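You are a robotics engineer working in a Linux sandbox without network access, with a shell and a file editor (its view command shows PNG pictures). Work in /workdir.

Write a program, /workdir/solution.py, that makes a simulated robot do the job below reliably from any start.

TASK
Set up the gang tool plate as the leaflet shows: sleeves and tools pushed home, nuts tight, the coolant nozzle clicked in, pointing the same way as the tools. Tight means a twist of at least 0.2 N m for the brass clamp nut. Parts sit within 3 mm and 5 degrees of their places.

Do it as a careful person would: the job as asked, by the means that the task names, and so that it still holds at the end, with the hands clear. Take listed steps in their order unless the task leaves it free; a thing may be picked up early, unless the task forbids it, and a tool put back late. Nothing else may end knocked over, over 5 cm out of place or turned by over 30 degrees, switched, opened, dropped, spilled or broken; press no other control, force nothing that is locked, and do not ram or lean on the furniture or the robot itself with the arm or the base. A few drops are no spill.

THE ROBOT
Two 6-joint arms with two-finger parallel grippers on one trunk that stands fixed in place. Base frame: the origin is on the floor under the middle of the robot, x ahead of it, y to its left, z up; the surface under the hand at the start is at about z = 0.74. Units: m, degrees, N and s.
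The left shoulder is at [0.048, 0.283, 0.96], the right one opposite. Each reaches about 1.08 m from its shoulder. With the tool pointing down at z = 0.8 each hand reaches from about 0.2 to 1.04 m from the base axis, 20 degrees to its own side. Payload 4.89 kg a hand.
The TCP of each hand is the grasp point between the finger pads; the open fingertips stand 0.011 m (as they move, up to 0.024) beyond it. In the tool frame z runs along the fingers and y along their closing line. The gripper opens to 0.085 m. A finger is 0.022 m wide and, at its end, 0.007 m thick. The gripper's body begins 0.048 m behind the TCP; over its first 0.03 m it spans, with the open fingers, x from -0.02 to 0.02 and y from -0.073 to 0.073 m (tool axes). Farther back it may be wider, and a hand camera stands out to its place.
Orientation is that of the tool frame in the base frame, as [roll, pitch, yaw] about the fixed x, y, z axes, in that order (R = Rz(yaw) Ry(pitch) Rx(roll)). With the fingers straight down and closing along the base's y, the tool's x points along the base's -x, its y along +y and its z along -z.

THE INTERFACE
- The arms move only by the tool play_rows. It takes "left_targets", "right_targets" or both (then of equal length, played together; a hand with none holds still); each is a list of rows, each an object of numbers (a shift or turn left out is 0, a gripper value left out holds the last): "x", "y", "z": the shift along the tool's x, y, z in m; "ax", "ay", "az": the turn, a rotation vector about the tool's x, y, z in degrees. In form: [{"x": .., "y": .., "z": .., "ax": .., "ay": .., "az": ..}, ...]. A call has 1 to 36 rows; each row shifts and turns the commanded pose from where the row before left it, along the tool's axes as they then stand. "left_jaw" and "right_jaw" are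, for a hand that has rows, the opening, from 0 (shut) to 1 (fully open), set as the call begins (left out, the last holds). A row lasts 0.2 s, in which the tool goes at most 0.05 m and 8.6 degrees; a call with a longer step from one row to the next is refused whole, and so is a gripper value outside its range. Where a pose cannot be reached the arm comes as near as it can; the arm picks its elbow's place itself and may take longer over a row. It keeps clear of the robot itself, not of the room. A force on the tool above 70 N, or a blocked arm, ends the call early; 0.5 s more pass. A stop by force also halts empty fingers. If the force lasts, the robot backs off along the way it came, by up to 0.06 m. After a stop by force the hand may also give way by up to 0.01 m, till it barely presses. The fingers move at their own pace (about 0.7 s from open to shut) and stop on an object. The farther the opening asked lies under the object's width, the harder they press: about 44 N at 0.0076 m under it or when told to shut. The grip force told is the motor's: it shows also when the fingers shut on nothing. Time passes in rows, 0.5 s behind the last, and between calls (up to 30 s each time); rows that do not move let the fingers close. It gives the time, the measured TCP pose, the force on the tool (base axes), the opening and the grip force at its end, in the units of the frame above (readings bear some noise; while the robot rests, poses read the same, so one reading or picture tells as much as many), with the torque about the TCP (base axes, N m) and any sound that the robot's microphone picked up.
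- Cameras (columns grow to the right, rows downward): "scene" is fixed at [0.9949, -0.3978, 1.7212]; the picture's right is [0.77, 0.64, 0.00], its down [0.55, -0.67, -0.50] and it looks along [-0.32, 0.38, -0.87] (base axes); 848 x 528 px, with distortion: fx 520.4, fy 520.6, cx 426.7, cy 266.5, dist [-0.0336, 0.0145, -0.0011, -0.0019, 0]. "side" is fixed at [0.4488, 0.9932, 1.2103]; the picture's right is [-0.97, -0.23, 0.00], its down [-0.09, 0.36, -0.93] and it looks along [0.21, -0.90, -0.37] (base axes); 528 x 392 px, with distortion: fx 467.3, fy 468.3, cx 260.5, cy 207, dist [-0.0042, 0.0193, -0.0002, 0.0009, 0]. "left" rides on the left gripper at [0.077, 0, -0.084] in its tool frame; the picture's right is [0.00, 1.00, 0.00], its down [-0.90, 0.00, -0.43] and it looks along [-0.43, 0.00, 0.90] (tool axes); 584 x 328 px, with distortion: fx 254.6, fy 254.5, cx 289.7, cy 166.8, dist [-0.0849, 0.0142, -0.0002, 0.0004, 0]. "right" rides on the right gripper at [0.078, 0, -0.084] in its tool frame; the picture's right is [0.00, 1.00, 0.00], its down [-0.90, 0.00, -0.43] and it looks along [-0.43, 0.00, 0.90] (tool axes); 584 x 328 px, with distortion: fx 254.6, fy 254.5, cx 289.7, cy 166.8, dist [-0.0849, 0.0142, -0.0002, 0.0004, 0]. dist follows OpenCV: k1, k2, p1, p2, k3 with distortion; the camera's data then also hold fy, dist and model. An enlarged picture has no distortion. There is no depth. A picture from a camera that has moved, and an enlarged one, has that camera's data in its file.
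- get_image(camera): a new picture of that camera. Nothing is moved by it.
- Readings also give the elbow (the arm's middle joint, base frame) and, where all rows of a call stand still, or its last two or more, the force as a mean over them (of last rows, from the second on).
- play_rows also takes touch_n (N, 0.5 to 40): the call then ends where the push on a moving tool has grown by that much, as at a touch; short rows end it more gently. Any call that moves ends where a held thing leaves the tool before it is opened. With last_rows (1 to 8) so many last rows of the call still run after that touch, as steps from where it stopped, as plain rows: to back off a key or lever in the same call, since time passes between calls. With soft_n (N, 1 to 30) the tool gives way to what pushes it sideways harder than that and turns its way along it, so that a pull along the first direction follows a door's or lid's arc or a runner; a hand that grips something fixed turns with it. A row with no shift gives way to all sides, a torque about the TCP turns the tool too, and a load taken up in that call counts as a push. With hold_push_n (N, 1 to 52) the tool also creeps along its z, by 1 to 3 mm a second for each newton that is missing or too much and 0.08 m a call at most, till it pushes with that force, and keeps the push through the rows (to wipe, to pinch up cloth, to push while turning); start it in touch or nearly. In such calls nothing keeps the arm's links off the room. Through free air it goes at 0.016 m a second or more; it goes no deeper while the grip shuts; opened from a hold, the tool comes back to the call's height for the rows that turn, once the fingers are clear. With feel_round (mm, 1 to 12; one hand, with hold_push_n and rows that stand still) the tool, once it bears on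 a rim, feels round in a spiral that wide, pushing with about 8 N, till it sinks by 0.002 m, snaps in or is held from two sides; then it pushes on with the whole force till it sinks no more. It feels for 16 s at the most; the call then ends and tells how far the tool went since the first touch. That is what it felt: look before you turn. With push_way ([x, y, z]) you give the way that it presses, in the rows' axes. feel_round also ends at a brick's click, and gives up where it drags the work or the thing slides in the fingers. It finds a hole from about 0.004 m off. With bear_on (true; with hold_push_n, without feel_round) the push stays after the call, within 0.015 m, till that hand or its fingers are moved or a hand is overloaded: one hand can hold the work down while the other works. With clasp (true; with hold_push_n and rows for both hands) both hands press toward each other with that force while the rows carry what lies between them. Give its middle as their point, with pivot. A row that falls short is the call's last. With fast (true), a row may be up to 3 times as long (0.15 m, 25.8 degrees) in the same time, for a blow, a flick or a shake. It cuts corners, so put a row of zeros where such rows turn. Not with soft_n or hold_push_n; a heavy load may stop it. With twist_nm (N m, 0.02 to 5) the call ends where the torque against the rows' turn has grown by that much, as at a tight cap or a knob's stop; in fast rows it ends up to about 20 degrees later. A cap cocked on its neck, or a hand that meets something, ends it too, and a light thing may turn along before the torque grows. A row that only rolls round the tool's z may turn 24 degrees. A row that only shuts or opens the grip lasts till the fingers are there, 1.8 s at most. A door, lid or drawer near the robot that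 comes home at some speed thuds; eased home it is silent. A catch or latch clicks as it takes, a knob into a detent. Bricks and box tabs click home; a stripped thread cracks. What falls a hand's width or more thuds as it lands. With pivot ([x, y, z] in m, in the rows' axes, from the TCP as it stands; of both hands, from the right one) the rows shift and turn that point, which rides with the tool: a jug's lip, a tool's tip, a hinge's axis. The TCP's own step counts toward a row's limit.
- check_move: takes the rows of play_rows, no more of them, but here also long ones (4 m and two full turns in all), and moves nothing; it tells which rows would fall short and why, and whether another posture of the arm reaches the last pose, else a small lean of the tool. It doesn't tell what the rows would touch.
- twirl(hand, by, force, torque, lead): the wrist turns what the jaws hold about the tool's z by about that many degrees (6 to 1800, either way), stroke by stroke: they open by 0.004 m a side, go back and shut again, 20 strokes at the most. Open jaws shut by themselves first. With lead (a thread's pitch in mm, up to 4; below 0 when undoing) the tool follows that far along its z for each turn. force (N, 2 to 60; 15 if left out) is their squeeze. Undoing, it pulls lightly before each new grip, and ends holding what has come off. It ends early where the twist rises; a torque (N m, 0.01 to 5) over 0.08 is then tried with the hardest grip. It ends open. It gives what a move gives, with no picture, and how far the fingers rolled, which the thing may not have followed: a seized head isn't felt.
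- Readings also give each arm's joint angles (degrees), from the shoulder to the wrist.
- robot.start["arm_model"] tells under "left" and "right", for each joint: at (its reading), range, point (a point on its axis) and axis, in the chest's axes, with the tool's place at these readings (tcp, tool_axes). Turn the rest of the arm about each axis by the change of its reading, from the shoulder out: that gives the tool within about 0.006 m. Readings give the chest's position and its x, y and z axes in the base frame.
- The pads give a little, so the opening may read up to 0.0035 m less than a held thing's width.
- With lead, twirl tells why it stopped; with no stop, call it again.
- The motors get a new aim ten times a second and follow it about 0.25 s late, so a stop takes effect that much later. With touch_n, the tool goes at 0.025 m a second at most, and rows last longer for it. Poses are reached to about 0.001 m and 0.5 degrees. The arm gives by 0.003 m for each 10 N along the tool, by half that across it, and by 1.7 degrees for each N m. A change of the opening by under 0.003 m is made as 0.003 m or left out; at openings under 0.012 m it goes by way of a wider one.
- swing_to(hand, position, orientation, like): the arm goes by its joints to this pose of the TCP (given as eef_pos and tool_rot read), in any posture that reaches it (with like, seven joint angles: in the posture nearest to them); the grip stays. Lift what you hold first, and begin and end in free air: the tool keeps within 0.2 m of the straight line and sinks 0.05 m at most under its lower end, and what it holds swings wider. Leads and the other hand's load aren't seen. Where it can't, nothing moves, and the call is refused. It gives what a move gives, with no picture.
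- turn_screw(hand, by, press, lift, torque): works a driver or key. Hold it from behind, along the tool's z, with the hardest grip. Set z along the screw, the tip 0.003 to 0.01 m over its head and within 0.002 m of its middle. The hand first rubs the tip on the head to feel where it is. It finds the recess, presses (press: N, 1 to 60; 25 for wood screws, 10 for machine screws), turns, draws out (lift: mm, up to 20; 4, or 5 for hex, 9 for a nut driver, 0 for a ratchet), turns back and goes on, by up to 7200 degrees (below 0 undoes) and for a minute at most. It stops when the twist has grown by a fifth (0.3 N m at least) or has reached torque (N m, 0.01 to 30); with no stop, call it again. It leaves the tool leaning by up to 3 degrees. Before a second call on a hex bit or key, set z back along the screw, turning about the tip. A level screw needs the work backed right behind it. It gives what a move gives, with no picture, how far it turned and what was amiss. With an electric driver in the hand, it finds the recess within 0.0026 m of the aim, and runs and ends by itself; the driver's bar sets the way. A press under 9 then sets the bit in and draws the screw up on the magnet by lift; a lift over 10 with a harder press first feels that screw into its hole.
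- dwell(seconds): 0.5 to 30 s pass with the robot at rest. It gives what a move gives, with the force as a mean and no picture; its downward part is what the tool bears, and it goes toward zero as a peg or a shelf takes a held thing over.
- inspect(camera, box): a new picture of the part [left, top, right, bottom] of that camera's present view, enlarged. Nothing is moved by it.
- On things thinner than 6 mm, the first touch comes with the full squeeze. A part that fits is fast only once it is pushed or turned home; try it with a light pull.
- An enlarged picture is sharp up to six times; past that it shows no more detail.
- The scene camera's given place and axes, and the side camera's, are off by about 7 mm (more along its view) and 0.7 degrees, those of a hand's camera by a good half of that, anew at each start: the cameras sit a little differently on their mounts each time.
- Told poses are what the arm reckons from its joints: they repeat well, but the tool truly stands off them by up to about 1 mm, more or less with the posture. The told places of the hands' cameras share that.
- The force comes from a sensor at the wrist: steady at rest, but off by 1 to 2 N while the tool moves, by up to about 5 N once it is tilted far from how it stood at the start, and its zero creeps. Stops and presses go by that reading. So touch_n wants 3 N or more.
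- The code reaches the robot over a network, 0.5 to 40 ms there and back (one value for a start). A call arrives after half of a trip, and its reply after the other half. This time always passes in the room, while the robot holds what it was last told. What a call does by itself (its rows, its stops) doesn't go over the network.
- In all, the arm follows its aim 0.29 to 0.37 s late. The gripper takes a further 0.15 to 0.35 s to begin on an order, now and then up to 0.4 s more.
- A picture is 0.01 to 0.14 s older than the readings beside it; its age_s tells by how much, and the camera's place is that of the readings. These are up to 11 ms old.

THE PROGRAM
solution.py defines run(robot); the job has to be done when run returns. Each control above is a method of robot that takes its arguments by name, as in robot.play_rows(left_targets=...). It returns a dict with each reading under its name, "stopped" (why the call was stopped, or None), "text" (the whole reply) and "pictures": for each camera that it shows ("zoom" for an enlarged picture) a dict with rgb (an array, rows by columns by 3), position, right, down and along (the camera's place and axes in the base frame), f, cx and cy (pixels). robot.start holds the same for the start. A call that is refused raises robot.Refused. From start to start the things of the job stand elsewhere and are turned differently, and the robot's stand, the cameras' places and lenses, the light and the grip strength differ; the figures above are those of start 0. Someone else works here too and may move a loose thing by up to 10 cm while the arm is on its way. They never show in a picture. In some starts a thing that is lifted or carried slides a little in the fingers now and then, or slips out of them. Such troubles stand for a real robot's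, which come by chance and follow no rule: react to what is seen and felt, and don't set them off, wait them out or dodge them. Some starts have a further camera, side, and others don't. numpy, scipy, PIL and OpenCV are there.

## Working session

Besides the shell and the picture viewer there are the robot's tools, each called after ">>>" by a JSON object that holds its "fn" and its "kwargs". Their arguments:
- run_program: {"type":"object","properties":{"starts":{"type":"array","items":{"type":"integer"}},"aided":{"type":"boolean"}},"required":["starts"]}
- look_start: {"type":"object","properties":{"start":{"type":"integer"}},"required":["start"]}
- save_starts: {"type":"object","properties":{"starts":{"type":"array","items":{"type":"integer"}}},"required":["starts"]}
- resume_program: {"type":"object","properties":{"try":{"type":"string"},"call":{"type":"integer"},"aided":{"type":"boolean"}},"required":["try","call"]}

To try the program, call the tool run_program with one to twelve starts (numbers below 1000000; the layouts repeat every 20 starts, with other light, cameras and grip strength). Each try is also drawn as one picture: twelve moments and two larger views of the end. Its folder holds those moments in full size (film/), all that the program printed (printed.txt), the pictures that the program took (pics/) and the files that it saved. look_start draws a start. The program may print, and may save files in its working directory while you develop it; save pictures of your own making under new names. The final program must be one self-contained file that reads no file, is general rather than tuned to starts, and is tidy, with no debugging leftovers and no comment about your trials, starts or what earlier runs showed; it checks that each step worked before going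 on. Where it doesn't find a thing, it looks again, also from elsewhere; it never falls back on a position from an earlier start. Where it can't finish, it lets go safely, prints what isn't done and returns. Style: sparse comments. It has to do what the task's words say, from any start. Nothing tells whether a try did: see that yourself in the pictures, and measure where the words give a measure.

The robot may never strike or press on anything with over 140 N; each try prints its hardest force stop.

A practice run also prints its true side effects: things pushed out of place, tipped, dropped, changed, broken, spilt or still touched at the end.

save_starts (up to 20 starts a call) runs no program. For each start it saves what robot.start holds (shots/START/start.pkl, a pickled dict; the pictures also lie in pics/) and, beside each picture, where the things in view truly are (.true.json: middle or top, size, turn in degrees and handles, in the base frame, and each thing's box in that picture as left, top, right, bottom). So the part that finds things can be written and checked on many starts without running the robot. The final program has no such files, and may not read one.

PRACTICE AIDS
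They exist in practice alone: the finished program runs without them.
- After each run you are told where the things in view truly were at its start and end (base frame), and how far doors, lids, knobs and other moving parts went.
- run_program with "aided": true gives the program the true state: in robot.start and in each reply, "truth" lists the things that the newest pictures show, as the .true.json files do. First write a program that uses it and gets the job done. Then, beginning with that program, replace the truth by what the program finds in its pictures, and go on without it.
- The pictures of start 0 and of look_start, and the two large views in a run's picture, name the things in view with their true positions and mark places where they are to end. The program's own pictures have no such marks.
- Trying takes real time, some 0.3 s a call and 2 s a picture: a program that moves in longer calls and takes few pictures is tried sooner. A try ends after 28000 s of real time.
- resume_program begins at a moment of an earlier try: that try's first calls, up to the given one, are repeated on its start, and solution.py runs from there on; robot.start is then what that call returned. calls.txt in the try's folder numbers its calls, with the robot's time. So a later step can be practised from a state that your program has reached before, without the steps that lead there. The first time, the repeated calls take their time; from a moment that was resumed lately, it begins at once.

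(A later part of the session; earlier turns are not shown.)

```bash
cd /workdir && cat src/a_geom.py src/c_arm.py
```

```text
"""Sets up the gang tool plate: holders, sleeves, tools, nuts, coolant nozzle."""
import collections
import contextlib
import functools
import itertools
import re

import cv2
import numpy as np
from scipy.ndimage import gaussian_filter
from scipy.spatial.transform import Rotation

MM = 1e-3
TABLE = 0.74
X, Y, Z = np.eye(3)


class Trouble(Exception):
    """A step did not work out."""


# ---------------------------------------------------------------- poses

def unit(v):
    return np.asarray(v, float) / (np.linalg.norm(v) + 1e-12)


def turn(axis, degrees):
    return cv2.Rodrigues(unit(axis) * np.radians(degrees))[0]


def pose(p=(0, 0, 0), R=None):
    T = np.eye(4)
    T[:3, 3] = p
    if R is not None:
        T[:3, :3] = R
    return T


def inv(T):
    return pose(-T[:3, :3].T @ T[:3, 3], T[:3, :3].T)


def apply(T, P):
    return np.asarray(P, float) @ T[:3, :3].T + T[:3, 3]


def shifted(T, d):
    return pose(T[:3, 3] + d, T[:3, :3])


def flat(x, y, yaw, z=TABLE):
    return pose((x, y, z), turn(Z, yaw))


def heading(v):
    return np.degrees(np.arctan2(v[1], v[0]))


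def level(yaw):
    return np.array([np.cos(np.radians(yaw)), np.sin(np.radians(yaw)), 0.0])


def ring(at, radius):
    return [at + radius * level(a) for a in range(0, 360, 30)]


def wrap(degrees):
    return (degrees + 180) % 360 - 180


def rotvec(R):
    return np.degrees(Rotation.from_matrix(R).as_rotvec())


def angle(a, b):
    return np.degrees(np.arccos(np.clip(unit(a) @ unit(b), -1, 1)))


def swing(a, b):
    """The least rotation that takes direction a to b."""
    axis = np.cross(a, b)
    if np.linalg.norm(axis) < 1e-9:
        axis = np.cross(a, (0.3, 0.5, 0.8))
    return turn(axis, angle(a, b))


def down(yaw, lean=0.0):
    """Fingers down, camera side towards yaw; lean tips the fingers towards that side."""
    return turn(Z, yaw) @ np.diag([1.0, -1.0, -1.0]) @ turn(Y, lean)


def apart(A, B):
    return np.linalg.norm(A[:2, 3] - B[:2, 3])


# ---------------------------------------------------------------- shapes (given in mm, kept in m)

class Shape:
    """Boxes and cylinders with the edges that a camera can see of them."""

    def __init__(self):
        self.edges = np.zeros((0, 13))      # point, tangent, two face normals, rounding
        self.sides = []                     # cylinder walls, outlined anew for each view
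        self.solids = []                    # (frame, half sizes, is round)

    def edge(self, P, T, n1, n2, rounding):
        columns = [np.broadcast_to(v, np.shape(P)) for v in (np.asarray(P) * MM, T, n1, n2)]
        self.edges = np.vstack([self.edges, np.hstack(columns + [np.full((len(P), 1), rounding * MM)])])
        return self

    def line(self, a, b, n1, n2, rounding=0.0, step=2.0):
        a, b = np.array(a, float), np.array(b, float)
        n = max(2, int(np.linalg.norm(b - a) / step))
        return self.edge(a + np.outer((np.arange(n) + 0.5) / n, b - a), unit(b - a), n1, n2, rounding)

    def rim(self, centre, normal, diameter, rounding=0.0, hole=False):
        R = swing(Z, normal)
        t = np.linspace(0, 2 * np.pi, 48 if hole else int(np.clip(2 * diameter, 12, 48)), endpoint=False)
        out = np.outer(np.cos(t), R[:, 0]) + np.outer(np.sin(t), R[:, 1])
        return self.edge(centre + out * diameter / 2, np.cross(R[:, 2], out), -out if hole else out,
                         R[:, 2], rounding)

    def box(self, centre, size, rounding=None, step=2.0):
        c, h, E = np.array(centre, float), np.array(size, float) / 2, np.eye(3)
        self.solids.append((pose(c * MM), h * MM, False))
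        if rounding is not None:
            for i, a, b in itertools.product(range(3), (-1, 1), (-1, 1)):
                n1, n2 = a * E[(i + 1) % 3], b * E[(i + 2) % 3]
                mid, half = c + h * (n1 + n2), E[i] * (h[i] - 1.5)
                self.line(mid - half, mid + half, n1, n2, rounding, step)
        return self

    def rod(self, a, b, diameter, rims=(None, None), end_diameter=None, outline=True):
        a, b = np.array(a, float), np.array(b, float)
        d2, length = end_diameter or diameter, np.linalg.norm(b - a)
        r = (diameter + d2) / 4
        self.solids.append((pose((a + b) / 2 * MM, swing(Z, b - a)), np.array([r, r, length / 2]) * MM, True))
        if outline:
            self.sides.append((a * MM, b * MM, diameter / 2 * MM, d2 / 2 * MM))
        for centre, normal, d, rounding in ((a, a - b, diameter, rims[0]), (b, b - a, d2, rims[1])):
            if rounding is not None:
                self.rim(centre, unit(normal), d, rounding)
        return self

    def add(self, other, T, edges=True):
        self.solids += [(T @ F, h, is_round) for F, h, is_round in other.solids]
        if edges:
            E = other.edges.copy()
            E[:, :12] = (E[:, :12].reshape(-1, 3) @ T[:3, :3].T).reshape(-1, 12)
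            E[:, :3] += T[:3, 3]
            self.edges = np.vstack([self.edges, E])
            self.sides += [(apply(T, a), apply(T, b), r1, r2) for a, b, r1, r2 in other.sides]
        return self

    def hides(self, eye, P, grow=0.0):
        hidden = np.zeros(len(P), bool)
        for F, half, is_round in self.solids:
            o, d = (eye - F[:3, 3]) @ F[:3, :3], (P - eye) @ F[:3, :3] + 1e-12
            h = half + grow
            t1, t2 = (-h - o) / d, (h - o) / d
            near, far = np.minimum(t1, t2).max(1), np.maximum(t1, t2).min(1)
            if is_round:
                a, b = (d[:, :2] ** 2).sum(1), d[:, :2] @ o[:2]
                root = np.sqrt(np.maximum(b * b - a * (o[:2] @ o[:2] - h[0] ** 2), 0))
                near, far = np.maximum(near, (-b - root) / a), np.minimum(far, (-b + root) / a)
            hidden |= (near < far) & (near < 1) & (far > 0)
        return hidden

    def visible(self, eye):
        """Edge points seen from eye, their tangents, and which of them lie on the outline."""
        P, T, n1, n2, rounding = np.split(self.edges, [3, 6, 9, 12], axis=1)
        d1, d2 = ((eye - P) * n1).sum(1, keepdims=True), ((eye - P) * n2).sum(1, keepdims=True)
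        crease = (d1 > 0) & (d2 > 0)
        m = np.where(crease, n1 + n2, abs(d2) * n1 + abs(d1) * n2)
        P = P + rounding * (m / (np.linalg.norm(m, axis=1, keepdims=True) + 1e-12) - n1 - n2)
        front = ((d1 > 0) | (d2 > 0))[:, 0]
        P, T, outline = [P[front]], [T[front]], [~crease[front, 0]]
        for a, b, r1, r2 in self.sides:
            axis, length = unit(b - a), np.linalg.norm(b - a)
            w = eye - a - axis * ((eye - a) @ axis)
            k = r1 / (np.linalg.norm(w) + 1e-9)
            if k < 0.7:
                n = max(3, int(length / 0.0013))
                s = np.linspace(0.0015 / length, 1 - 0.0015 / length, n)[:, None]
                for side in (-1, 1):
                    out = unit(w) * k + side * np.cross(axis, unit(w)) * np.sqrt(1 - k * k)
                    run = b - a + out * (r2 - r1)
                    P.append(a + out * r1 + s * run)
                    T.append(np.tile(unit(run), (n, 1)))
                    outline.append(np.ones(n, bool))
        P, T, outline = np.vstack(P), np.vstack(T), np.concatenate(outline)
        seen = ~self.hides(eye, P, -0.0006)
        return P[seen], T[seen], outline[seen]

    def distance(self, P):
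        best = np.full(len(P), 1.0)
        for F, half, is_round in self.solids:
            q = abs((P - F[:3, 3]) @ F[:3, :3])
            if is_round:
                q = np.stack([np.hypot(q[:, 0], q[:, 1]) - half[0], q[:, 2] - half[2]], 1)
            else:
                q = q - half
            best = np.minimum(best, np.linalg.norm(np.maximum(q, 0), axis=1) + np.minimum(q.max(1), 0))
        return best

    def corners(self):
        """For each solid, points whose hull encloses it."""
        ring = np.array([level(a) * 1.04 + s * Z for a in range(0, 360, 30) for s in (-1, 1)])
        cube = np.array(list(itertools.product((-1, 1), repeat=3)))
        return [apply(F, (ring if is_round else cube) * half) for F, half, is_round in self.solids]

    def hull(self):
        return np.vstack(self.corners())

    def points(self, step=0.007):
        """Points all over the surface."""
        cloud = []
        for F, half, is_round in self.solids:
            axes = [np.linspace(-1, 1, int(np.ceil(2 * h / step)) + 1) for h in half]
            G = np.stack(np.meshgrid(*axes), -1).reshape(-1, 3)
            G = G[abs(G).max(1) > 0.999]
            if is_round:
                G[:, :2] *= (abs(G[:, :2]).max(1) / (np.linalg.norm(G[:, :2], axis=1) + 1e-9))[:, None]
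            cloud.append(apply(F, G * half))
        return np.vstack(cloud)


# Plate: x runs from T1 to the nozzle's port, the tools point along -y.
STUDS = [(-103 + 66 * i, -9) for i in range(4)]
PORT = (135, 12, 16)
PLATE = Shape().box((0, 0, 8), (310, 70, 16), 1.1, step=3).rim(PORT, Z, 8.4, 0.4, hole=True)
for _x, _y in STUDS:
    PLATE.rod((_x, _y, 16), (_x, _y, 69.5), 5.8).rim((_x, _y, 70.5), Z, 3.9).rod((_x, 11, 16), (_x, 11, 25), 5.8)

STUD_HOLE = (14, -9)
BORE = (-7, -20, 22)
HOLDER = Shape().box((0, 0, 20), (46, 40, 40), 0.8)
HOLDER.rim((*STUD_HOLE, 40), Z, 7.0, 0.5, hole=True).rim((*STUD_HOLE, 0), -Z, 7.0, 0.5, hole=True)
HOLDER.rim((14, 11, 0), -Z, 7.0, 0.5, hole=True)
HOLDER.rim(BORE, -Y, 16.2, 0.5, hole=True).rim((-7, 20, 22), Y, 16.2, 0.5, hole=True)

# Sleeves and tools: the origin is at the shoulder, z is the way that they are pushed in.
SLEEVE = Shape().rod((0, 0, -12), (0, 0, 0), 24, (1.0, 1.0)).rod((0, 0, 0), (0, 0, 34), 15.8, (None, 1.2))
SLEEVE.rim((0, 0, -12), -Z, 10.0, 0.4, hole=True)


def tool_shape(*working_end):
    shape = Shape().rod((0, 0, -14), (0, 0, 0), 20, (1.0, 1.0)).rod((0, 0, 0), (0, 0, 30), 9.9, (None, 1.2))
    for start, end, d1, d2 in working_end:
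        shape.rod((0, 0, -start), (0, 0, -end), d1, end_diameter=d2)
    return shape


TOOLS = {
    "red": tool_shape((14, 42, 8, 8), (42, 50, 14, 14)),
    "yellow": tool_shape((14, 36, 8, 8), (36, 42, 8, 3), (42, 47, 3, 3)),
    "blue": tool_shape((14, 67, 8, 8)),
    "green": tool_shape((14, 36, 8, 8), (36, 41, 15, 15), (41, 49, 15, 2)),
}
LEAFLET_ORDER = ("red", "yellow", "blue", "green")
BORED = ("sleeve", *TOOLS)          # these slide into a level bore

NUT = Shape().rod((0, 0, 5), (0, 0, 16), 24.8, (0.6, 1.0)).rod((0, 0, 0), (0, 0, 5), 14, (0.6, None))
NUT.rim((0, 0, 16), Z, 6.4, 0.8, hole=True).rim((0, 0, 0), -Z, 6.4, 0.8, hole=True)

# Nozzle: the origin is under the brass body, z is up the body, the jet points along x.
NOZZLE = Shape().rod((0, 0, 0), (0, 0, 30), 20, (0.6, 1.5)).rod((0, 0, 0), (0, 0, -9), 7.9, (None, 1.2))
NOZZLE.rod((0, 0, 30), (0, 0, 46), 9.6).rod((34, 0, 77.2), (49.2, 0, 74.6), 12.2, (None, 0.3), 4)
for _a, _b in (((0, 46), (3.5, 65)), ((3.5, 65), (13.5, 76)), ((13.5, 76), (34, 78))):
    NOZZLE.rod((_a[0], 0, _a[1]), (_b[0], 0, _b[1]), 13, outline=False)

SHAPES = {"plate": PLATE, "holder": HOLDER, "sleeve": SLEEVE, "nut": NUT, "nozzle": NOZZLE, **TOOLS}
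CLOUDS = {kind: shape.points(0.005) for kind, shape in SHAPES.items()}

# Easel: the origin is the middle of the leaflet's lower edge, x points behind it.
LEAFLET = Shape().box((75, 0, 148.5), (150, 426, 297))
for _a, _b, _n in (((213, 0), (213, 297), Y), ((-213, 0), (-213, 297), -Y),
                   ((-213, 0), (213, 0), -Z), ((-213, 297), (213, 297), Z)):
    LEAFLET.line((0, *_a), (0, *_b), -X, _n, step=6)
EASEL = Shape().add(LEAFLET, pose(R=turn(Y, 26)))


def seat(kind, station=0, holder=None):
    """Where a part ends up, in the plate's frame; holder is where that station's holder sits."""
    if kind == "nozzle":
        return pose(np.array(PORT) * MM, turn(Z, -90))
    x, y = STUDS[station]
    if kind == "nut":
        return pose(np.array([x, y, 56]) * MM)
    if holder is None or kind == "holder":
        holder = pose(np.array([x - STUD_HOLE[0], y - STUD_HOLE[1], 16]) * MM)
    if kind == "holder":
        return holder
    sleeve = holder @ pose(np.array(BORE) * MM, turn(X, -90) @ turn(Z, 90))
    return sleeve if kind == "sleeve" else sleeve @ pose((0, 0, -0.012))


def lying(height, dip=0.0):
    return pose((0, 0, height), turn(Y, 90 + dip))


# The ways in which a part can lie on a level support, the usual one first.
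RESTS = {
    "holder": [pose((0, 0, h), R) @ pose((0, 0, -0.02)) for R, h in (
        (np.eye(3), 0.02), (turn(X, 90), 0.02), (turn(X, -90), 0.02),
        (turn(Y, 90), 0.023), (turn(Y, -90), 0.023), (turn(Y, 180), 0.02))],
    "nut": [pose(), lying(0.0124), pose((0, 0, 0.016), turn(Y, 180))],
    "sleeve": [lying(0.0119, 6.9), pose((0, 0, 0.012)), pose((0, 0, 0.034), turn(Y, 180))],
    "nozzle": [lying(0.01) @ pose(R=turn(Z, roll)) for roll in (82, -82)],
    **{colour: [lying(0.01)] for colour in TOOLS},
}
CRADLE = lying(0.03)
BOARD = 0.01


# ---------------------------------------------------------------- the hand's shape

OPEN = 0.085


def fingertip(width):
    """How far the fingertips stand beyond the TCP at this opening."""
    return 0.011 + np.sqrt(0.0575 ** 2 - (width / 2 - 0.0055) ** 2) - 0.044


def finger_shape(width):
    w, tip = width / MM / 2, fingertip(width) / MM
    shape = Shape()
    for s in (-1, 1):
        shape.box((0, s * (w + 3.5), tip - 20), (22, 7, 36)).box((0, s * (w + 3.5), tip - 2), (15, 7, 4))
        shape.box((0, s * (w + 10), tip - 23), (16, 7, 34))
        shape.box((0, s * (w + 17), tip - 49), (28, 34, 22))
    return shape


def hand_shape(width):
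    shape = finger_shape(width).box((0, 0, -66), (40, 146, 36)).box((-45, 0, -106), (26, 40, 50))
    return shape.rod((0, 0, -78), (0, 0, -200), 86).box((80, 0, -102), (44, 34, 44))


def pad_shape(width):
    """The finger pads' edges, for finding the camera's place on the hand."""
    w, tip = width / MM / 2, fingertip(width) / MM
    shape = Shape()
    for s in (-1, 1):
        y0, y1 = s * w, s * (w + 6.6)
        shape.line((-11, y0, tip - 7), (-11, y0, tip - 34), -X, -s * Y, step=1)
        shape.line((-5, y0, tip), (5, y0, tip), Z, -s * Y, step=1)
        shape.line((11, y1, tip - 7), (11, y1, tip - 30), X, s * Y, step=1)
        shape.line((11, y0 + s, tip), (11, y1 - s, tip), X, Z, 5.0, step=0.5)
        shape.line((11, y0 + 2.5 * s, tip - 37.5), (11, y1 - s, tip - 37.5), X, -Z, step=0.4)
    return shape


# ---------------------------------------------------------------- arms

def posture(side, T):
    """The arm's heading, wrist roll, stretch (m short of straight) and wrist points; None if out of reach."""
    base = np.array([0.06, 0.42 * side, 0.96])
    wrist = T[:3, 3] - 0.242 * T[:3, 2]
    d = wrist - base
    radius = np.hypot(d[0], d[1])
    if radius < 0.28:
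        return None
    way = heading(d) + side * np.degrees(np.arcsin(0.134 / radius))
    across = level(way + 90)
    link = np.cross(T[:3, 2], across)
    if np.linalg.norm(link) < 0.45:
        return None
    link = unit(link)
    inner = wrist - 0.1 * link
    housing = inner + 0.134 * side * across
    spare = 0.817 - np.linalg.norm(housing - base)
    roll = np.degrees(np.arctan2(np.cross(-link, T[:3, 0]) @ -T[:3, 2], -link @ T[:3, 0]))
    if spare < 0.003 or abs(roll) > 171:
        return None
    return way, roll, spare, np.array([wrist, inner, housing])


class Arm:
    def __init__(self, rig, name):
        self.rig, self.name, self.side = rig, name, 1 if name == "left" else -1
        self.aim = self.pose
        self.correction = np.eye(4)
        self.kind = self.hold = None        # what the hand holds, and how
        picture = rig.robot.start["pictures"][name]
        self.lens = View(picture)
        self.mount = inv(self.pose) @ self.lens.told

    def reading(self, key):
        return self.rig.last[f"{self.name}_{key}"]

    @property
    def pose(self):
        R = Rotation.from_euler("xyz", self.reading("tool_rot"), degrees=True).as_matrix()
        return pose(self.reading("eef_pos"), R)

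    @property
    def width(self):
        return float(np.clip(self.reading("grip_width"), 0, 0.086))

    @property
    def force(self):
        return np.array(self.reading("force"), float)

    @property
    def holding(self):
        return self.hold is not None and -0.005 < self.width - self.hold.width < 0.003

    @property
    def held(self):
        return self.pose @ self.hold.G

    def reaches(self, T):
        return posture(self.side, T) is not None

    def route(self, A, B, speed=0.04, spin=8.0):
        """Poses from A to B, turning the way that the wrist allows."""
        ends = posture(self.side, A), posture(self.side, B)
        yaw = rotvec(B[:3, :3] @ A[:3, :3].T)[2]
        if None not in ends:
            yaw = ends[1][0] + ends[1][1] - ends[0][0] - ends[0][1]
        rest = rotvec(A[:3, :3].T @ turn(Z, -yaw) @ B[:3, :3])
        whole = np.linalg.norm(A[:3, :3].T @ Z * yaw + rest)
        if np.linalg.norm(rest) > 5:
            whole = abs(yaw) + np.linalg.norm(rest)
        n = int(max(1, np.ceil(np.linalg.norm(B[:3, 3] - A[:3, 3]) / speed), np.ceil(whole / spin)))
        return [pose(A[:3, 3] + t * (B[:3, 3] - A[:3, 3]),
                     turn(Z, t * yaw) @ A[:3, :3] @ turn(rest, t * np.linalg.norm(rest)))
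                for t in np.arange(1, n + 1) / n]

    def play(self, poses, jaw=None, **options):
        """Plays the poses as rows; gives the reason if the call was stopped."""
        if jaw is not None:
            options[f"{self.name}_jaw"] = float(np.clip(jaw / OPEN, 0, 1))
        for first in range(0, len(poses), 36):
            path = [self.aim] + poses[first:first + 36]
            steps = [inv(A) @ B for A, B in zip(path, path[1:])]
            rows = [dict(zip(("x", "y", "z", "ax", "ay", "az"), np.r_[T[:3, 3], rotvec(T[:3, :3])].round(7).tolist()))
                    for T in steps]
            stopped = self.rig.call("play_rows", **{f"{self.name}_targets": rows}, **options)["stopped"]
            self.aim = path[-1]
            if stopped:
                self.aim, row = self.pose, re.search(r"row (\d+).*on the row's line", stopped)
                if row and int(row[1]) < len(path):
                    A, B = path[int(row[1]) - 1:int(row[1]) + 1]
                    way = unit(B[:3, 3] - A[:3, 3])
                    if np.linalg.norm(difference(A, B)[3:]) < 0.005:
                        self.aim = shifted(B, way * ((self.aim[:3, 3] - B[:3, 3]) @ way))
                return stopped
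        return None

    def astray(self, T):
        error = difference(self.pose, T)
        return np.linalg.norm(error[:3]) > 0.004 or np.linalg.norm(error[3:]) > 0.02

    def resync(self):
        self.aim = self.pose

    def move(self, *stations, speed=0.04, spin=8.0, **options):
        poses = [self.aim]
        for T in stations:
            if not np.allclose(T, poses[-1], atol=1e-6):
                poses += poses[-1:] * (len(poses) > 1) + self.route(poses[-1], T, speed, spin)
        return self.play(poses[1:] or poses, **options)

    def shift(self, d, **options):
        return self.move(shifted(self.aim, d), **options)

    def grip(self, width):
        self.play([self.aim], jaw=width)

    def settle(self, point, target, approach, tolerance=0.00025):
        """Brings a point of the tool's frame onto target; small errors need a run-up along approach."""
        for _ in range(3):
            error = target - apply(self.pose, point)
            if np.linalg.norm(error - approach * (error @ approach)) < tolerance and abs(error @ approach) < 0.001:
                return
            goal = shifted(self.aim, error)
            if self.play([shifted(goal, -0.004 * approach), shifted(goal, -0.002 * approach), goal]):
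                raise Trouble("the hand was stopped while lining up")

    def view(self, around=None):
        """A picture from the hand's camera, enlarged to the given points if there are any."""
        if around is None:
            picture = self.rig.robot.get_image(camera=self.name)["pictures"][self.name]
        else:
            self.lens.T = self.pose @ self.mount
            uv, size = self.lens.project(around), self.lens.size
            r2 = np.minimum((((uv - self.lens.centre) / self.lens.f) ** 2).sum(1, keepdims=True), 2.0)
            uv = np.clip(self.lens.centre + (uv - self.lens.centre) * (1 - 0.075 * r2), 0, size)
            share = np.clip(((np.ptp(uv, axis=0) + 24) / size).max(), 0.2, 1.0)
            corner = np.clip((uv.min(0) + uv.max(0) - share * size) / 2, 0, size * (1 - share))
            box = np.round(np.r_[corner, corner + share * size]).astype(int).tolist()
            picture = self.rig.robot.inspect(camera=self.name, box=box)["pictures"]["zoom"]
        return View(picture, self.correction, self.pose, self.width)


class Rig:
    def __init__(self, robot):
        self.robot, self.last = robot, robot.start
        self.left, self.right = Arm(self, "left"), Arm(self, "right")
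        self.arms = [self.left, self.right]

    def call(self, control, **arguments):
        try:
            self.last = getattr(self.robot, control)(**arguments)
        except self.robot.Refused as refusal:
            raise Trouble(f"{control} was refused: {refusal}") from None
        return self.last
```

```bash
cd /workdir && cat src/g_eyes.py src/e_bench.py
```

```text
# ---------------------------------------------------------------- looking

class Moved(Trouble):
    """Something is not where it was, so the step has to be planned anew."""


LOOKOUTS = (
    ((0.5, 0.5, 1.1, 20), (0.7, 0.5, 1.1, 12), (0.82, 0.42, 1.08, -5), (0.8, 0.12, 1.08, -8),
     (0.68, 0.12, 1.1, 10), (0.5, 0.12, 1.1, 20)),
    ((0.45, 0.32, 1.06, 15), (0.6, 0.62, 1.06, 5), (0.8, 0.58, 1.06, 0), (0.76, 0.28, 1.06, -15),
     (0.72, 0.0, 1.06, 0), (0.62, 0.3, 1.06, 15), (0.56, -0.02, 1.06, 10)),
)


class Eyes:
    """Moves the hands about above the bench and keeps track of what their cameras show."""

    def __init__(self, robot):
        self.rig, self.bench = Rig(robot), Bench()
        self.planner = Planner(self.bench, self.rig.arms)
        self.duds = []

    def hand(self, arm, jaw=None):
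        if arm.hold is None:
            return empty_hand(round(max(arm.width, jaw or 0), 3))
        return Hand(arm.hold.width, SHAPES[arm.kind], arm.hold.G)

    def travel(self, arm, goal, jaw=None):
        for other in self.rig.arms:
            if other is not arm:
                self.park(other)
        self.fly(arm, goal, jaw)

    def fly(self, arm, goal, jaw=None):
        stations = self.planner.way(arm, goal, self.hand(arm, jaw))
        if jaw is not None and stations[0][2, 3] > arm.aim[2, 3] + 0.005:
            arm.move(stations[0])
        stopped = arm.move(*stations, speed=0.04 if arm.hold is None else 0.025, jaw=jaw)
        if arm.hold is not None and not arm.holding:
            raise Trouble(f"the {arm.kind} has slipped out of the fingers")
        if not stopped and arm.astray(goal):
            arm.resync()
            stopped = arm.move(goal, speed=0.01, touch_n=10)
        if stopped or arm.astray(goal):
            arm.resync()
            raise Trouble(f"the {arm.name} hand didn't get there: {stopped}")

    def park(self, arm):
        place = pose((0.42, 0.56 * arm.side, 1.08), down(180))
        if apart(arm.aim, place) > 0.01:
            self.fly(arm, place)

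    def calibrate(self, arm):
        for x, y in ((0.55, 0.3), (0.6, 0.1), (0.65, 0.45)):
            self.travel(arm, pose((x, y * arm.side, 1.1), down(180, -10)))
            views = []
            for width in (0.02, 0.05, OPEN):
                arm.grip(width)
                views.append(arm.view(apply(arm.pose, pad_shape(width).edges[:, :3])))
            correction = calibrate(views)
            LOG("calibrate", arm.name, correction)
            if correction is not None:
                arm.correction = correction
                return

    def missing(self):
        have = collections.Counter([part.kind for part in self.bench.loose] + [kind for kind, _ in self.bench.mounted])
        return collections.Counter(kind for kind, _ in STEPS) - have

    def survey(self):
        views, self.duds = [], []
        for lookouts in LOOKOUTS:
            for arm in self.rig.arms:
                for x, y, z, lean in lookouts:
                    self.travel(arm, pose((x, y * arm.side, z), down(180, lean)), OPEN)
                    views.append(self.scan(arm))
            self.bench.chart(views)
            LOG("survey", self, views)
            if self.bench.plate is not None and self.bench.easels and not self.missing():
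                break

    def scan(self, arm):
        """Brings the list of loose parts up to date from one wide view."""
        bench, view = self.bench, arm.view()
        for part in list(bench.loose):
            shown = painted_share(view, part.kind, part.T, bench.screen(part.T[:3, 3], part), 0.9)
            if shown is not None and shown < 0.15 and filled_share(view, part.kind, part.T) < 0.6:
                LOG("gone", part.kind, part.T, view=view)
                bench.loose.remove(part)
        blind = view.own_hand.copy()
        blind[:2], blind[-2:], blind[:, :2], blind[:, -2:] = True, True, True, True
        ground = (view.bare > 0) | (bench.plate is not None and view.covered(PLATE, bench.plate))
        for colour in ("blue", "red", "green", "bronze", "gold", "dark"):
            kinds = [kind for kind, patch in PATCHES.items() if patch[0] == colour]
            sizes = min(PATCHES[kind][2] for kind in kinds), max(PATCHES[kind][3] for kind in kinds)
            tried = []
            while len(tried) < 8 and any(self.missing()[kind] for kind in kinds):
                known = bench.known_pixels(view)
                places = [at for at in blotches(view, view.masks[colour] & ~known & ~view.own_hand, *sizes,
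                                                ground | known, widened(blind, 2))
                          if all(np.linalg.norm(at - p) > 0.015 for p in tried)
                          and sum(np.linalg.norm(at - p) < 0.02 for p in self.duds) < 3]
                if not places:
                    break
                tried.append(places[0])
                if self.identify(arm, kinds, places[0]) is None:
                    self.duds.append(places[0])
        return view

    def identify(self, arm, kinds, at, known=None):
        """Takes a close look at a patch of colour and enters the part that it belongs to."""
        bench = self.bench
        view = arm.view(ring(at, 0.045 if kinds[-1] in ("holder", "sleeve", "nut") else 0.075))
        part, score = bench.read(view, kinds, at, known)
        LOG("identify", kinds, at, part, score, view=view)
        if score < (0.54 if known is None else 0.45):
            return None
        bench.loose = [p for p in bench.loose if p is not known and np.linalg.norm(p.middle - part.middle) > 0.018
                       and not (p.kind == part.kind and p.kind not in ("holder", "sleeve", "nut"))] + [part]
        return part

    def look(self, arm, around=None):
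        """A picture for which the held part, if there is one, has been measured anew."""
        if arm.hold is None:
            return arm.view(around)
        if not arm.holding:
            raise Trouble(f"the {arm.kind} has slipped out of the fingers")
        shape = SHAPES[arm.kind]
        if around is None:
            view = arm.view()
        else:
            view = arm.view(np.vstack([around, apply(arm.held, shape.hull())]))
            T, score = fit_held(view, arm.kind, arm.held, arm.pose)
            LOG("held", arm.kind, score, difference(inv(arm.pose) @ T, arm.hold.G), view=view, T=T)
            if score < 0.35:
                raise Trouble(f"the {arm.kind} sits oddly in the fingers")
            arm.hold = arm.hold._replace(G=inv(arm.pose) @ T)
        view.carries(shape, arm.held)
        return view

    def watch_plate(self, view, play=0.005, turns=1):
        """Updates the plate's pose; tells whether it is still about where it was."""
        T, score = self.bench.fit_plate(view, self.bench.plate, play, turns)
        LOG("plate", score, difference(T, self.bench.plate), view=view, T=T)
        if score > 0.42:
            self.bench.plate = T
        return score > 0.42

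    def seek_plate(self, arm):
        x, y, _ = self.bench.plate[:3, 3]
        views, before = [], self.bench.plate
        for dx, dy in ((-0.1, 0.08), (-0.1, -0.08), (-0.2, 0)):
            T = pose((min(x + dx, 0.72), y + dy, 1.06), down(180))
            if arm.reaches(T):
                self.travel(arm, T)
                views.append(self.look(arm))
        if views:
            self.bench.find_plate(views)
        if not views or self.bench.plate is None:
            self.bench.plate = before
            raise Trouble("the plate is not to be seen")

    def measure(self, view, step):
        """The pose on the plate of a part that has been put on; None if it isn't there."""
        (kind, _), bench = step, self.bench
        goal, (sign, length, _) = bench.seat(*step), ENTRIES[kind]
        screen = Shape().add(bench.assembly(step), bench.plate, edges=False)
        out = np.outer(np.arange(0, length, 0.5) * MM, -sign * goal[:3, 2])
        swivels = kind == "nozzle" and painted_share(view, kind, goal, screen) is not None
        starts = [slide(view, SHAPES[kind], goal @ pose(R=turn(Z, a)), out, 0.001, screen)[0]
                  for a in (range(-24, 25, 6) if swivels else [0])]
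        twist = 6 if swivels else 2 if kind == "holder" else 0.01
        slack = (0.3, 0.6, 3, 1.0, 0.6, twist) if kind in BORED else (0.2, 0.2, 3, 0.3, 0.3, twist)
        starts += [goal, max((shifted(goal, d) for d in out[::2]),
                             key=lambda T: painted_share(view, kind, T, screen, 0.08) or 0.0)]
        fits = [fit([view], SHAPES[kind], T, slack, goal[:3, :3], 0.0015, screen) for T in starts]
        T, score, shown = max(((T, score, painted_share(view, kind, T, screen, 0.08)) for T, score in fits),
                              key=lambda found: found[1] + (found[2] or 0.0))
        LOG("measure", step, score, shown, inv(goal) @ T, view=view, T=T)
        there = score > (0.52 if kind == "holder" else 0.2) and score + (0.6 if shown is None else shown) > 1.05
        return inv(bench.plate) @ T if there else None


def fit_held(view, kind, T, tool):
    """The pose of a held part, which can only have slid along the pads and turned between them."""
    shape, frame = SHAPES[kind], tool[:3, :3]
    if kind != "holder":
        frame = np.stack([T[:3, 2], tool[:3, 1], np.cross(T[:3, 2], tool[:3, 1])], 1)
    roll = 3 if kind == "nozzle" else 0.05
    steady = fit([view], shape, T, (0.7, 0.2, 0.3, roll, 0.4, 0.3), frame, 0.0015)
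    pads = tool @ pose((0, 0, fingertip(view.width) - 0.01))
    shifts = grid((tool[:3, 0], 0.01, 0.001), (tool[:3, 2], 0.012, 0.001))
    tried = [slide(view, shape, pads @ pose(R=turn(Y, a)) @ inv(pads) @ T, shifts, 0.001) for a in range(-36, 37, 4)]
    slid = max((fit([view], shape, start, (2, 0.2, 2, roll, 3, 0.3), frame, 0.0015)
                for start in [steady[0]] + [T for T, _ in sorted(tried, key=lambda found: -found[1])[:3]]),
               key=lambda found: found[1])
    before, after = (view.project(apply(P, shape.hull())) for P in (T, slid[0]))
    moved = np.linalg.norm(after - before, axis=1).max() * np.linalg.norm(T[:3, 3] - view.eye) / view.f
    return slid if slid[1] > steady[1] + 0.08 and moved > 0.0012 else steady


# ---------------------------------------------------------------- what is on the bench

CELL = 0.005
CELLS = np.stack(np.meshgrid(np.arange(0.22, 1.3, CELL), np.arange(-0.85, 0.87, CELL), [TABLE],
                             indexing="ij"), -1)[:, :, 0]
EASEL_CLOUD = EASEL.points(0.012)
EASEL_CLOUD = EASEL_CLOUD[EASEL_CLOUD[:, 2] > -0.001]


def seen(views, masks):
    """The cells of the table's plane that lie in the mask in any of the views."""
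    layer = np.zeros(CELLS.shape[:2], bool)
    for view, mask in zip(views, masks):
        uv = view.project(CELLS.reshape(-1, 3)).reshape(*layer.shape, 2)
        layer |= view.inside(uv) & (view.sample(uv, (mask & ~view.own_hand).astype(np.float32)) > 0.6)
    return layer


def bare_table(views):
    table = seen(views, (view.masks["table"] for view in views))
    return cv2.morphologyEx(table.astype(np.uint8), cv2.MORPH_OPEN, np.ones((2, 2))) > 0


def share(layer, yaw, *boxes):
    """For each cell, the mean of a map over boxes (x0, x1, y0, y1 in mm) laid there at this yaw."""
    r = int(np.ceil(max(np.hypot(max(-b[0], b[1]), max(-b[2], b[3])) for b in boxes) * MM / CELL))
    i, j = np.mgrid[-r:r + 1, -r:r + 1] * CELL / MM
    c, s, _ = level(yaw)
    u, v = c * i + s * j, c * j - s * i
    kernel = np.any([(u >= x0) & (u <= x1) & (v >= y0) & (v <= y1) for x0, x1, y0, y1 in boxes], axis=0)
    return cv2.filter2D(layer.astype(np.float32), -1, (kernel / kernel.sum()).astype(np.float32),
                        borderType=cv2.BORDER_REPLICATE)


def peaks(merits, yaws, least, count, spacing):
    """The best places, well apart, in maps of merit for each yaw."""
    merit, which = np.max(merits, axis=0), np.argmax(merits, axis=0)
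    for _ in range(count):
        at = np.unravel_index(merit.argmax(), merit.shape)
        if merit[at] < least:
            return
        yield flat(*CELLS[at][:2], yaws[which[at]])
        merit[np.linalg.norm(CELLS - CELLS[at], axis=-1) < spacing] = -1


def within(T, P, boxes):
    """Whether any of the points lies in one of the boxes (mm) of the frame T."""
    u, v, _ = apply(inv(T), P).T / MM
    return any(((u >= x0) & (u <= x1) & (v >= y0) & (v <= y1)).any() for x0, x1, y0, y1 in boxes)


class Hand:
    """The hand at some opening, with what it holds, for checks of room."""

    def __init__(self, width, load=None, G=None):
        self.shape = hand_shape(width)
        ends = finger_shape(width)
        self.body = np.vstack(self.shape.corners()[len(ends.solids):])
        if load is not None:
            self.shape.add(load, G, edges=False)
            ends.add(load, G, edges=False)
        self.ends = ends.hull()
        hull = self.shape.hull()
        self.low, self.high = hull.min(0) - 0.03, hull.max(0) + 0.03

    def room(self, arm, T, cloud, floor=0.0008):
        """The gap to the nearest obstacle, up to 2 cm; below zero where the pose can't be taken."""
        stance = posture(arm.side, T)
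        if stance is None or stance[3][:, 2].min() < TABLE + 0.12:
            return -1.0
        if apply(T, self.ends)[:, 2].min() < TABLE + floor or apply(T, self.body)[:, 2].min() < TABLE + floor + 0.008:
            return -1.0
        local = (cloud[:, :3] - T[:3, 3]) @ T[:3, :3]
        near = ((local > self.low) & (local < self.high)).all(1)
        gap = (self.shape.distance(local[near]) - cloud[near, 3]).min(initial=0.02)
        tall = cloud[cloud[:, 2] > stance[3][:, 2].min() - 0.09, :3]
        return min(gap, np.linalg.norm(tall[:, None] - stance[3], axis=-1).min(initial=1.0) - 0.07)


@functools.lru_cache(maxsize=64)
def empty_hand(width):
    return Hand(width)


def padded(P, pad):
    return np.c_[P, np.full(len(P), pad)]


class Bench:
    def __init__(self):
        self.plate = None
        self.mounted = {}           # (kind, station): pose on the plate
        self.loose = []
        self.easels = []
        self.top = self.free = np.zeros(CELLS.shape[:2], bool)
        self.fixed = np.zeros((0, 4))
        self.backwards = False      # whether the nozzle is first to be stood in its port the other way round

    def seat(self, kind, station):
        T = self.plate @ seat(kind, station, self.mounted.get(("holder", station)))
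        return T @ pose(R=turn(Z, 180 * (kind == "nozzle" and self.backwards)))

    def assembly(self, *without):
        shape = Shape().add(PLATE, np.eye(4))
        for step, T in self.mounted.items():
            if step not in without:
                shape.add(SHAPES[step[0]], T)
        return shape

    def screen(self, around, without=None, plate=True):
        """The known things that may hide something at this place."""
        shape = Shape()
        for part in self.loose:
            if part is not without and np.linalg.norm(part.T[:3, 3] - around) < 0.25:
                shape.add(part.shape, part.T, edges=False)
        if plate and self.plate is not None and np.linalg.norm(self.plate[:3, 3] - around) < 0.3:
            shape.add(self.assembly(), self.plate, edges=False)
        return shape

    def cloud(self, target=None, movable=True, plate=True, near=None, on_board=True, radius=0.14):
        """Points on the obstacles other than the target, each with the gap that it asks for."""
        fixed = self.fixed
        if on_board and target is not None and (target.cradled or target.floor == TABLE + BOARD):
            fixed = fixed[(np.linalg.norm(fixed[:, :3] - target.middle, axis=1) > 0.075) | (fixed[:, 3] > 0)]
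        clouds = [fixed] + [padded(apply(part.T, CLOUDS[part.kind]), 0.0025) for part in self.loose
                            if part is not target and (movable or part.cradled)]
        if plate and self.plate is not None:
            clouds.append(padded(apply(self.plate, CLOUDS["plate"]), 0.0003))
            clouds += [padded(apply(self.plate @ T, CLOUDS[kind]), 0.0003) for (kind, _), T in self.mounted.items()]
        cloud = np.vstack(clouds)
        if near is not None:
            cloud = cloud[np.linalg.norm(cloud[:, :2] - near[:2], axis=1) < radius + 2 * (cloud[:, 2] - TABLE)]
        return cloud

    def known_pixels(self, view, grow=3):
        things = [(part.shape, part.T) for part in self.loose] + [(EASEL, T) for T in self.easels]
        if self.plate is not None:
            things += [(SHAPES[kind], self.plate @ T) for (kind, _), T in self.mounted.items()]
        mask = np.zeros(view.rgb.shape[:2], bool)
        for shape, T in things:
            mask |= view.covered(shape, T)
        return widened(mask, grow)

    def read(self, view, kinds, at, known=None):
        """The likeliest part of these kinds at a place in a close view, and its score."""
        around = view.project(ring(at, 0.028) + ring(at, 0.04))
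        floors = [floor for floor, colour in ((TABLE + BOARD, "wood"), (TABLE, "table"))
                  if view.sample(around, view.masks[colour].astype(np.float32)).mean() > 0.2]
        if self.plate is not None and within(self.plate, [at], [(-165, 165, -45, 45)]):
            floors.append(TABLE + 0.016)
        screen = self.screen(at, known)
        found = [] if known is None else [polished(view, known, screen)]
        if not found or found[0][1] < 0.75:
            found += [recognise(view, kind, at, floors or [TABLE], screen) for kind in kinds]
        return max(found, key=lambda reading: reading[1])

    def chart(self, views):
        """Maps the free table top, the easels, the plate and all else from overlapping wide views."""
        table, wood = bare_table(views), seen(views, (view.masks["wood"] for view in views))
        _, labels, stats, _ = cv2.connectedComponentsWithStats(table.astype(np.uint8))
        cells = np.argwhere(labels == 1 + stats[1:, 4].argmax())[:, ::-1].astype(np.int32)
        self.top = cv2.fillConvexPoly(np.zeros(table.shape, np.uint8), cv2.convexHull(cells), 1) > 0
        self.find_easels(views, seen(views, (view.masks["pale"] for view in views)) & ~table, table)
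        self.find_plate(views)
        known = [self.known_pixels(view, 4) for view in views]
        if self.plate is not None:
            known = [mask | view.covered(PLATE, self.plate, 4) for view, mask in zip(views, known)]
        other = seen(views, (~mask for mask in known)) & ~table
        other = cv2.morphologyEx(other.astype(np.uint8), cv2.MORPH_OPEN, np.ones((3, 3))) > 0
        self.free = self.top & ~other
        clutter = other & widened(self.top, 6)
        board = widened(~widened(~widened(wood, 4), 16), 22)
        clouds = [padded(CELLS[cells] + height * Z, 0.0) for cells, height in (
            (clutter, BOARD), (clutter & ~(board & widened(table, 3)), 0.028), (clutter & ~widened(wood, 3), 0.042))]
        for T in self.easels:
            clouds.append(padded(apply(T, EASEL_CLOUD), 0.008))
            u, v, _ = np.moveaxis(apply(inv(T), CELLS), -1, 0)
            self.free &= ~((u > -0.005) & (abs(v) < 0.22))
        ahead = self.easels[0] if self.easels else flat(0, 0, 0)
        back = apply(inv(ahead), CELLS[self.top])[:, 0].max()
        wall = grid((Y, 1.0, 0.025), (Z, 0.3, 0.025)) + (back + 0.005, 0, 0.3)
        self.fixed = np.vstack(clouds + [padded(apply(ahead, wall), 0.01)])

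    def find_easels(self, views, pale, table):
        yaws = np.arange(-36, 37, 3)
        merits = [share(pale, yaw, (5, 110, -205, 205)) - share(pale, yaw, (-25, -5, -205, 205))
                  + 0.5 * share(table, yaw, (-25, -5, -205, 205), (0, 40, 220, 240), (0, 40, -240, -220)) for yaw in yaws]
        self.easels = []
        for T in peaks(merits, yaws, 1.05, 2, 0.3):
            if T[0, 3] > 0.65:
                showing = sorted(views, key=lambda view: -len(view.outline(EASEL, T)[0]))[:3]
                self.easels.append(fit(showing, EASEL, T, (8, 8, 0.1, 0.01, 0.01, 2), reach=0.01)[0])

    def find_plate(self, views):
        solid = seen(views, (~view.masks["wood"] for view in views)) & ~bare_table(views) & self.top
        solid &= seen(views, (view.masks["pale"] for view in views)) | ~seen(views, (view.masks["wood"] for view in views))
        for T in self.easels:
            u, v, _ = np.moveaxis(apply(inv(T), CELLS), -1, 0)
            solid = solid & ~((u > 0) & (abs(v) < 0.24))
        yaws, best = np.arange(0, 180, 3), (None, 0.5)
        rim = [(-175, 175, 43, 60), (-175, 175, -60, -43), (163, 180, -43, 43), (-180, -163, -43, 43)]
        merits = [share(solid, yaw, (-152, 152, -32, 32)) - 0.6 * share(solid, yaw, *rim) for yaw in yaws]
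        for guess in [self.plate] * (self.plate is not None) + list(peaks(merits, yaws, 0.5, 5, 0.12)):
            for T in (guess, guess @ pose(R=turn(Z, 180))):
                showing = sorted(views, key=lambda view: -view.outline(PLATE, T)[3].sum())[:3]
                found = [self.fit_plate(view, T, 0.03, 6) for view in showing]
                score = np.mean([score for _, score in found])
                if score > best[1]:
                    best = max(found, key=lambda f: f[1])[0], score
            if best[1] > 0.72:
                break
        self.plate = best[0]
        if self.plate is not None:
            self.loose = [part for part in self.loose
                          if self.assembly().distance(apply(inv(self.plate) @ part.T, CORES[part.kind])).min() > -0.003]

    def fit_plate(self, view, T, play, turns):
        """The plate's pose in a view, sought within play (m) and turns (degrees) of T, and its score."""
        shape, screen, step = self.assembly(), self.screen(T[:3, 3], plate=False), max(0.001, play / 15)
        shifts = grid((T[:3, 0], play, step), (T[:3, 1], 0.6 * play, step))
        tried = [slide(view, shape, T @ pose(R=turn(Z, yaw)), shifts, step, screen)
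                 for yaw in np.arange(-turns, turns + 0.1, 1.0)]
        starts = [T] + [start for start, _ in sorted(tried, key=lambda found: -found[1])[:3]]
        slack = (play / MM / 5, play / MM / 5, 1, 0.1, 0.1, 2)
        fits = [fit([view], shape, start, slack, reach=2 * step, screen=screen, prior=T) for start in starts]
        found, score = max(fits, key=lambda fitted: fitted[1] - 0.04 * min(1.0, apart(fitted[0], T) / 0.002))
        hand = pose(view.tool[:3, 3])
        found = hand @ pose(R=swing(found[:3, 2], Z)) @ inv(hand) @ found       # the camera's tilt is about the pads
        return flat(found[0, 3], found[1, 3], heading(found[:3, 0])), score

    def fit_holder(self, view, station, *without):
        """Follows how a holder, with what it carries, has turned on its stud."""
        key, stud = ("holder", station), pose(np.array((*STUD_HOLE, 22)) * MM)
        riders = [step for step in self.mounted if step[1] == station and step[0] not in ("nut", "nozzle")]
        shape, before = Shape(), self.mounted[key]
        for step in riders:
            if step not in without:
                shape.add(SHAPES[step[0]], inv(before @ stud) @ self.mounted[step])
        screen = Shape().add(self.assembly(*(set(riders) - set(without))), self.plate, edges=False)
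        start = self.plate @ pose((seat(*key) @ stud)[:3, 3], before[:3, :3])
        T, score = max((fit([view], shape, start @ pose(R=turn(Z, a)), (0.3, 0.3, 0.3, 0.05, 0.05, 1.2), None, 0.0015,
                            screen, start) for a in (0, -1.5, 1.5)), key=lambda found: found[1])
        if score > 0.45:
            T = inv(self.plate) @ T
            now = flat(*T[:2, 3], heading(T[:3, 0]), (before @ stud)[2, 3]) @ inv(stud)
            for step in riders:
                self.mounted[step] = now @ inv(before) @ self.mounted[step]
        return score
```

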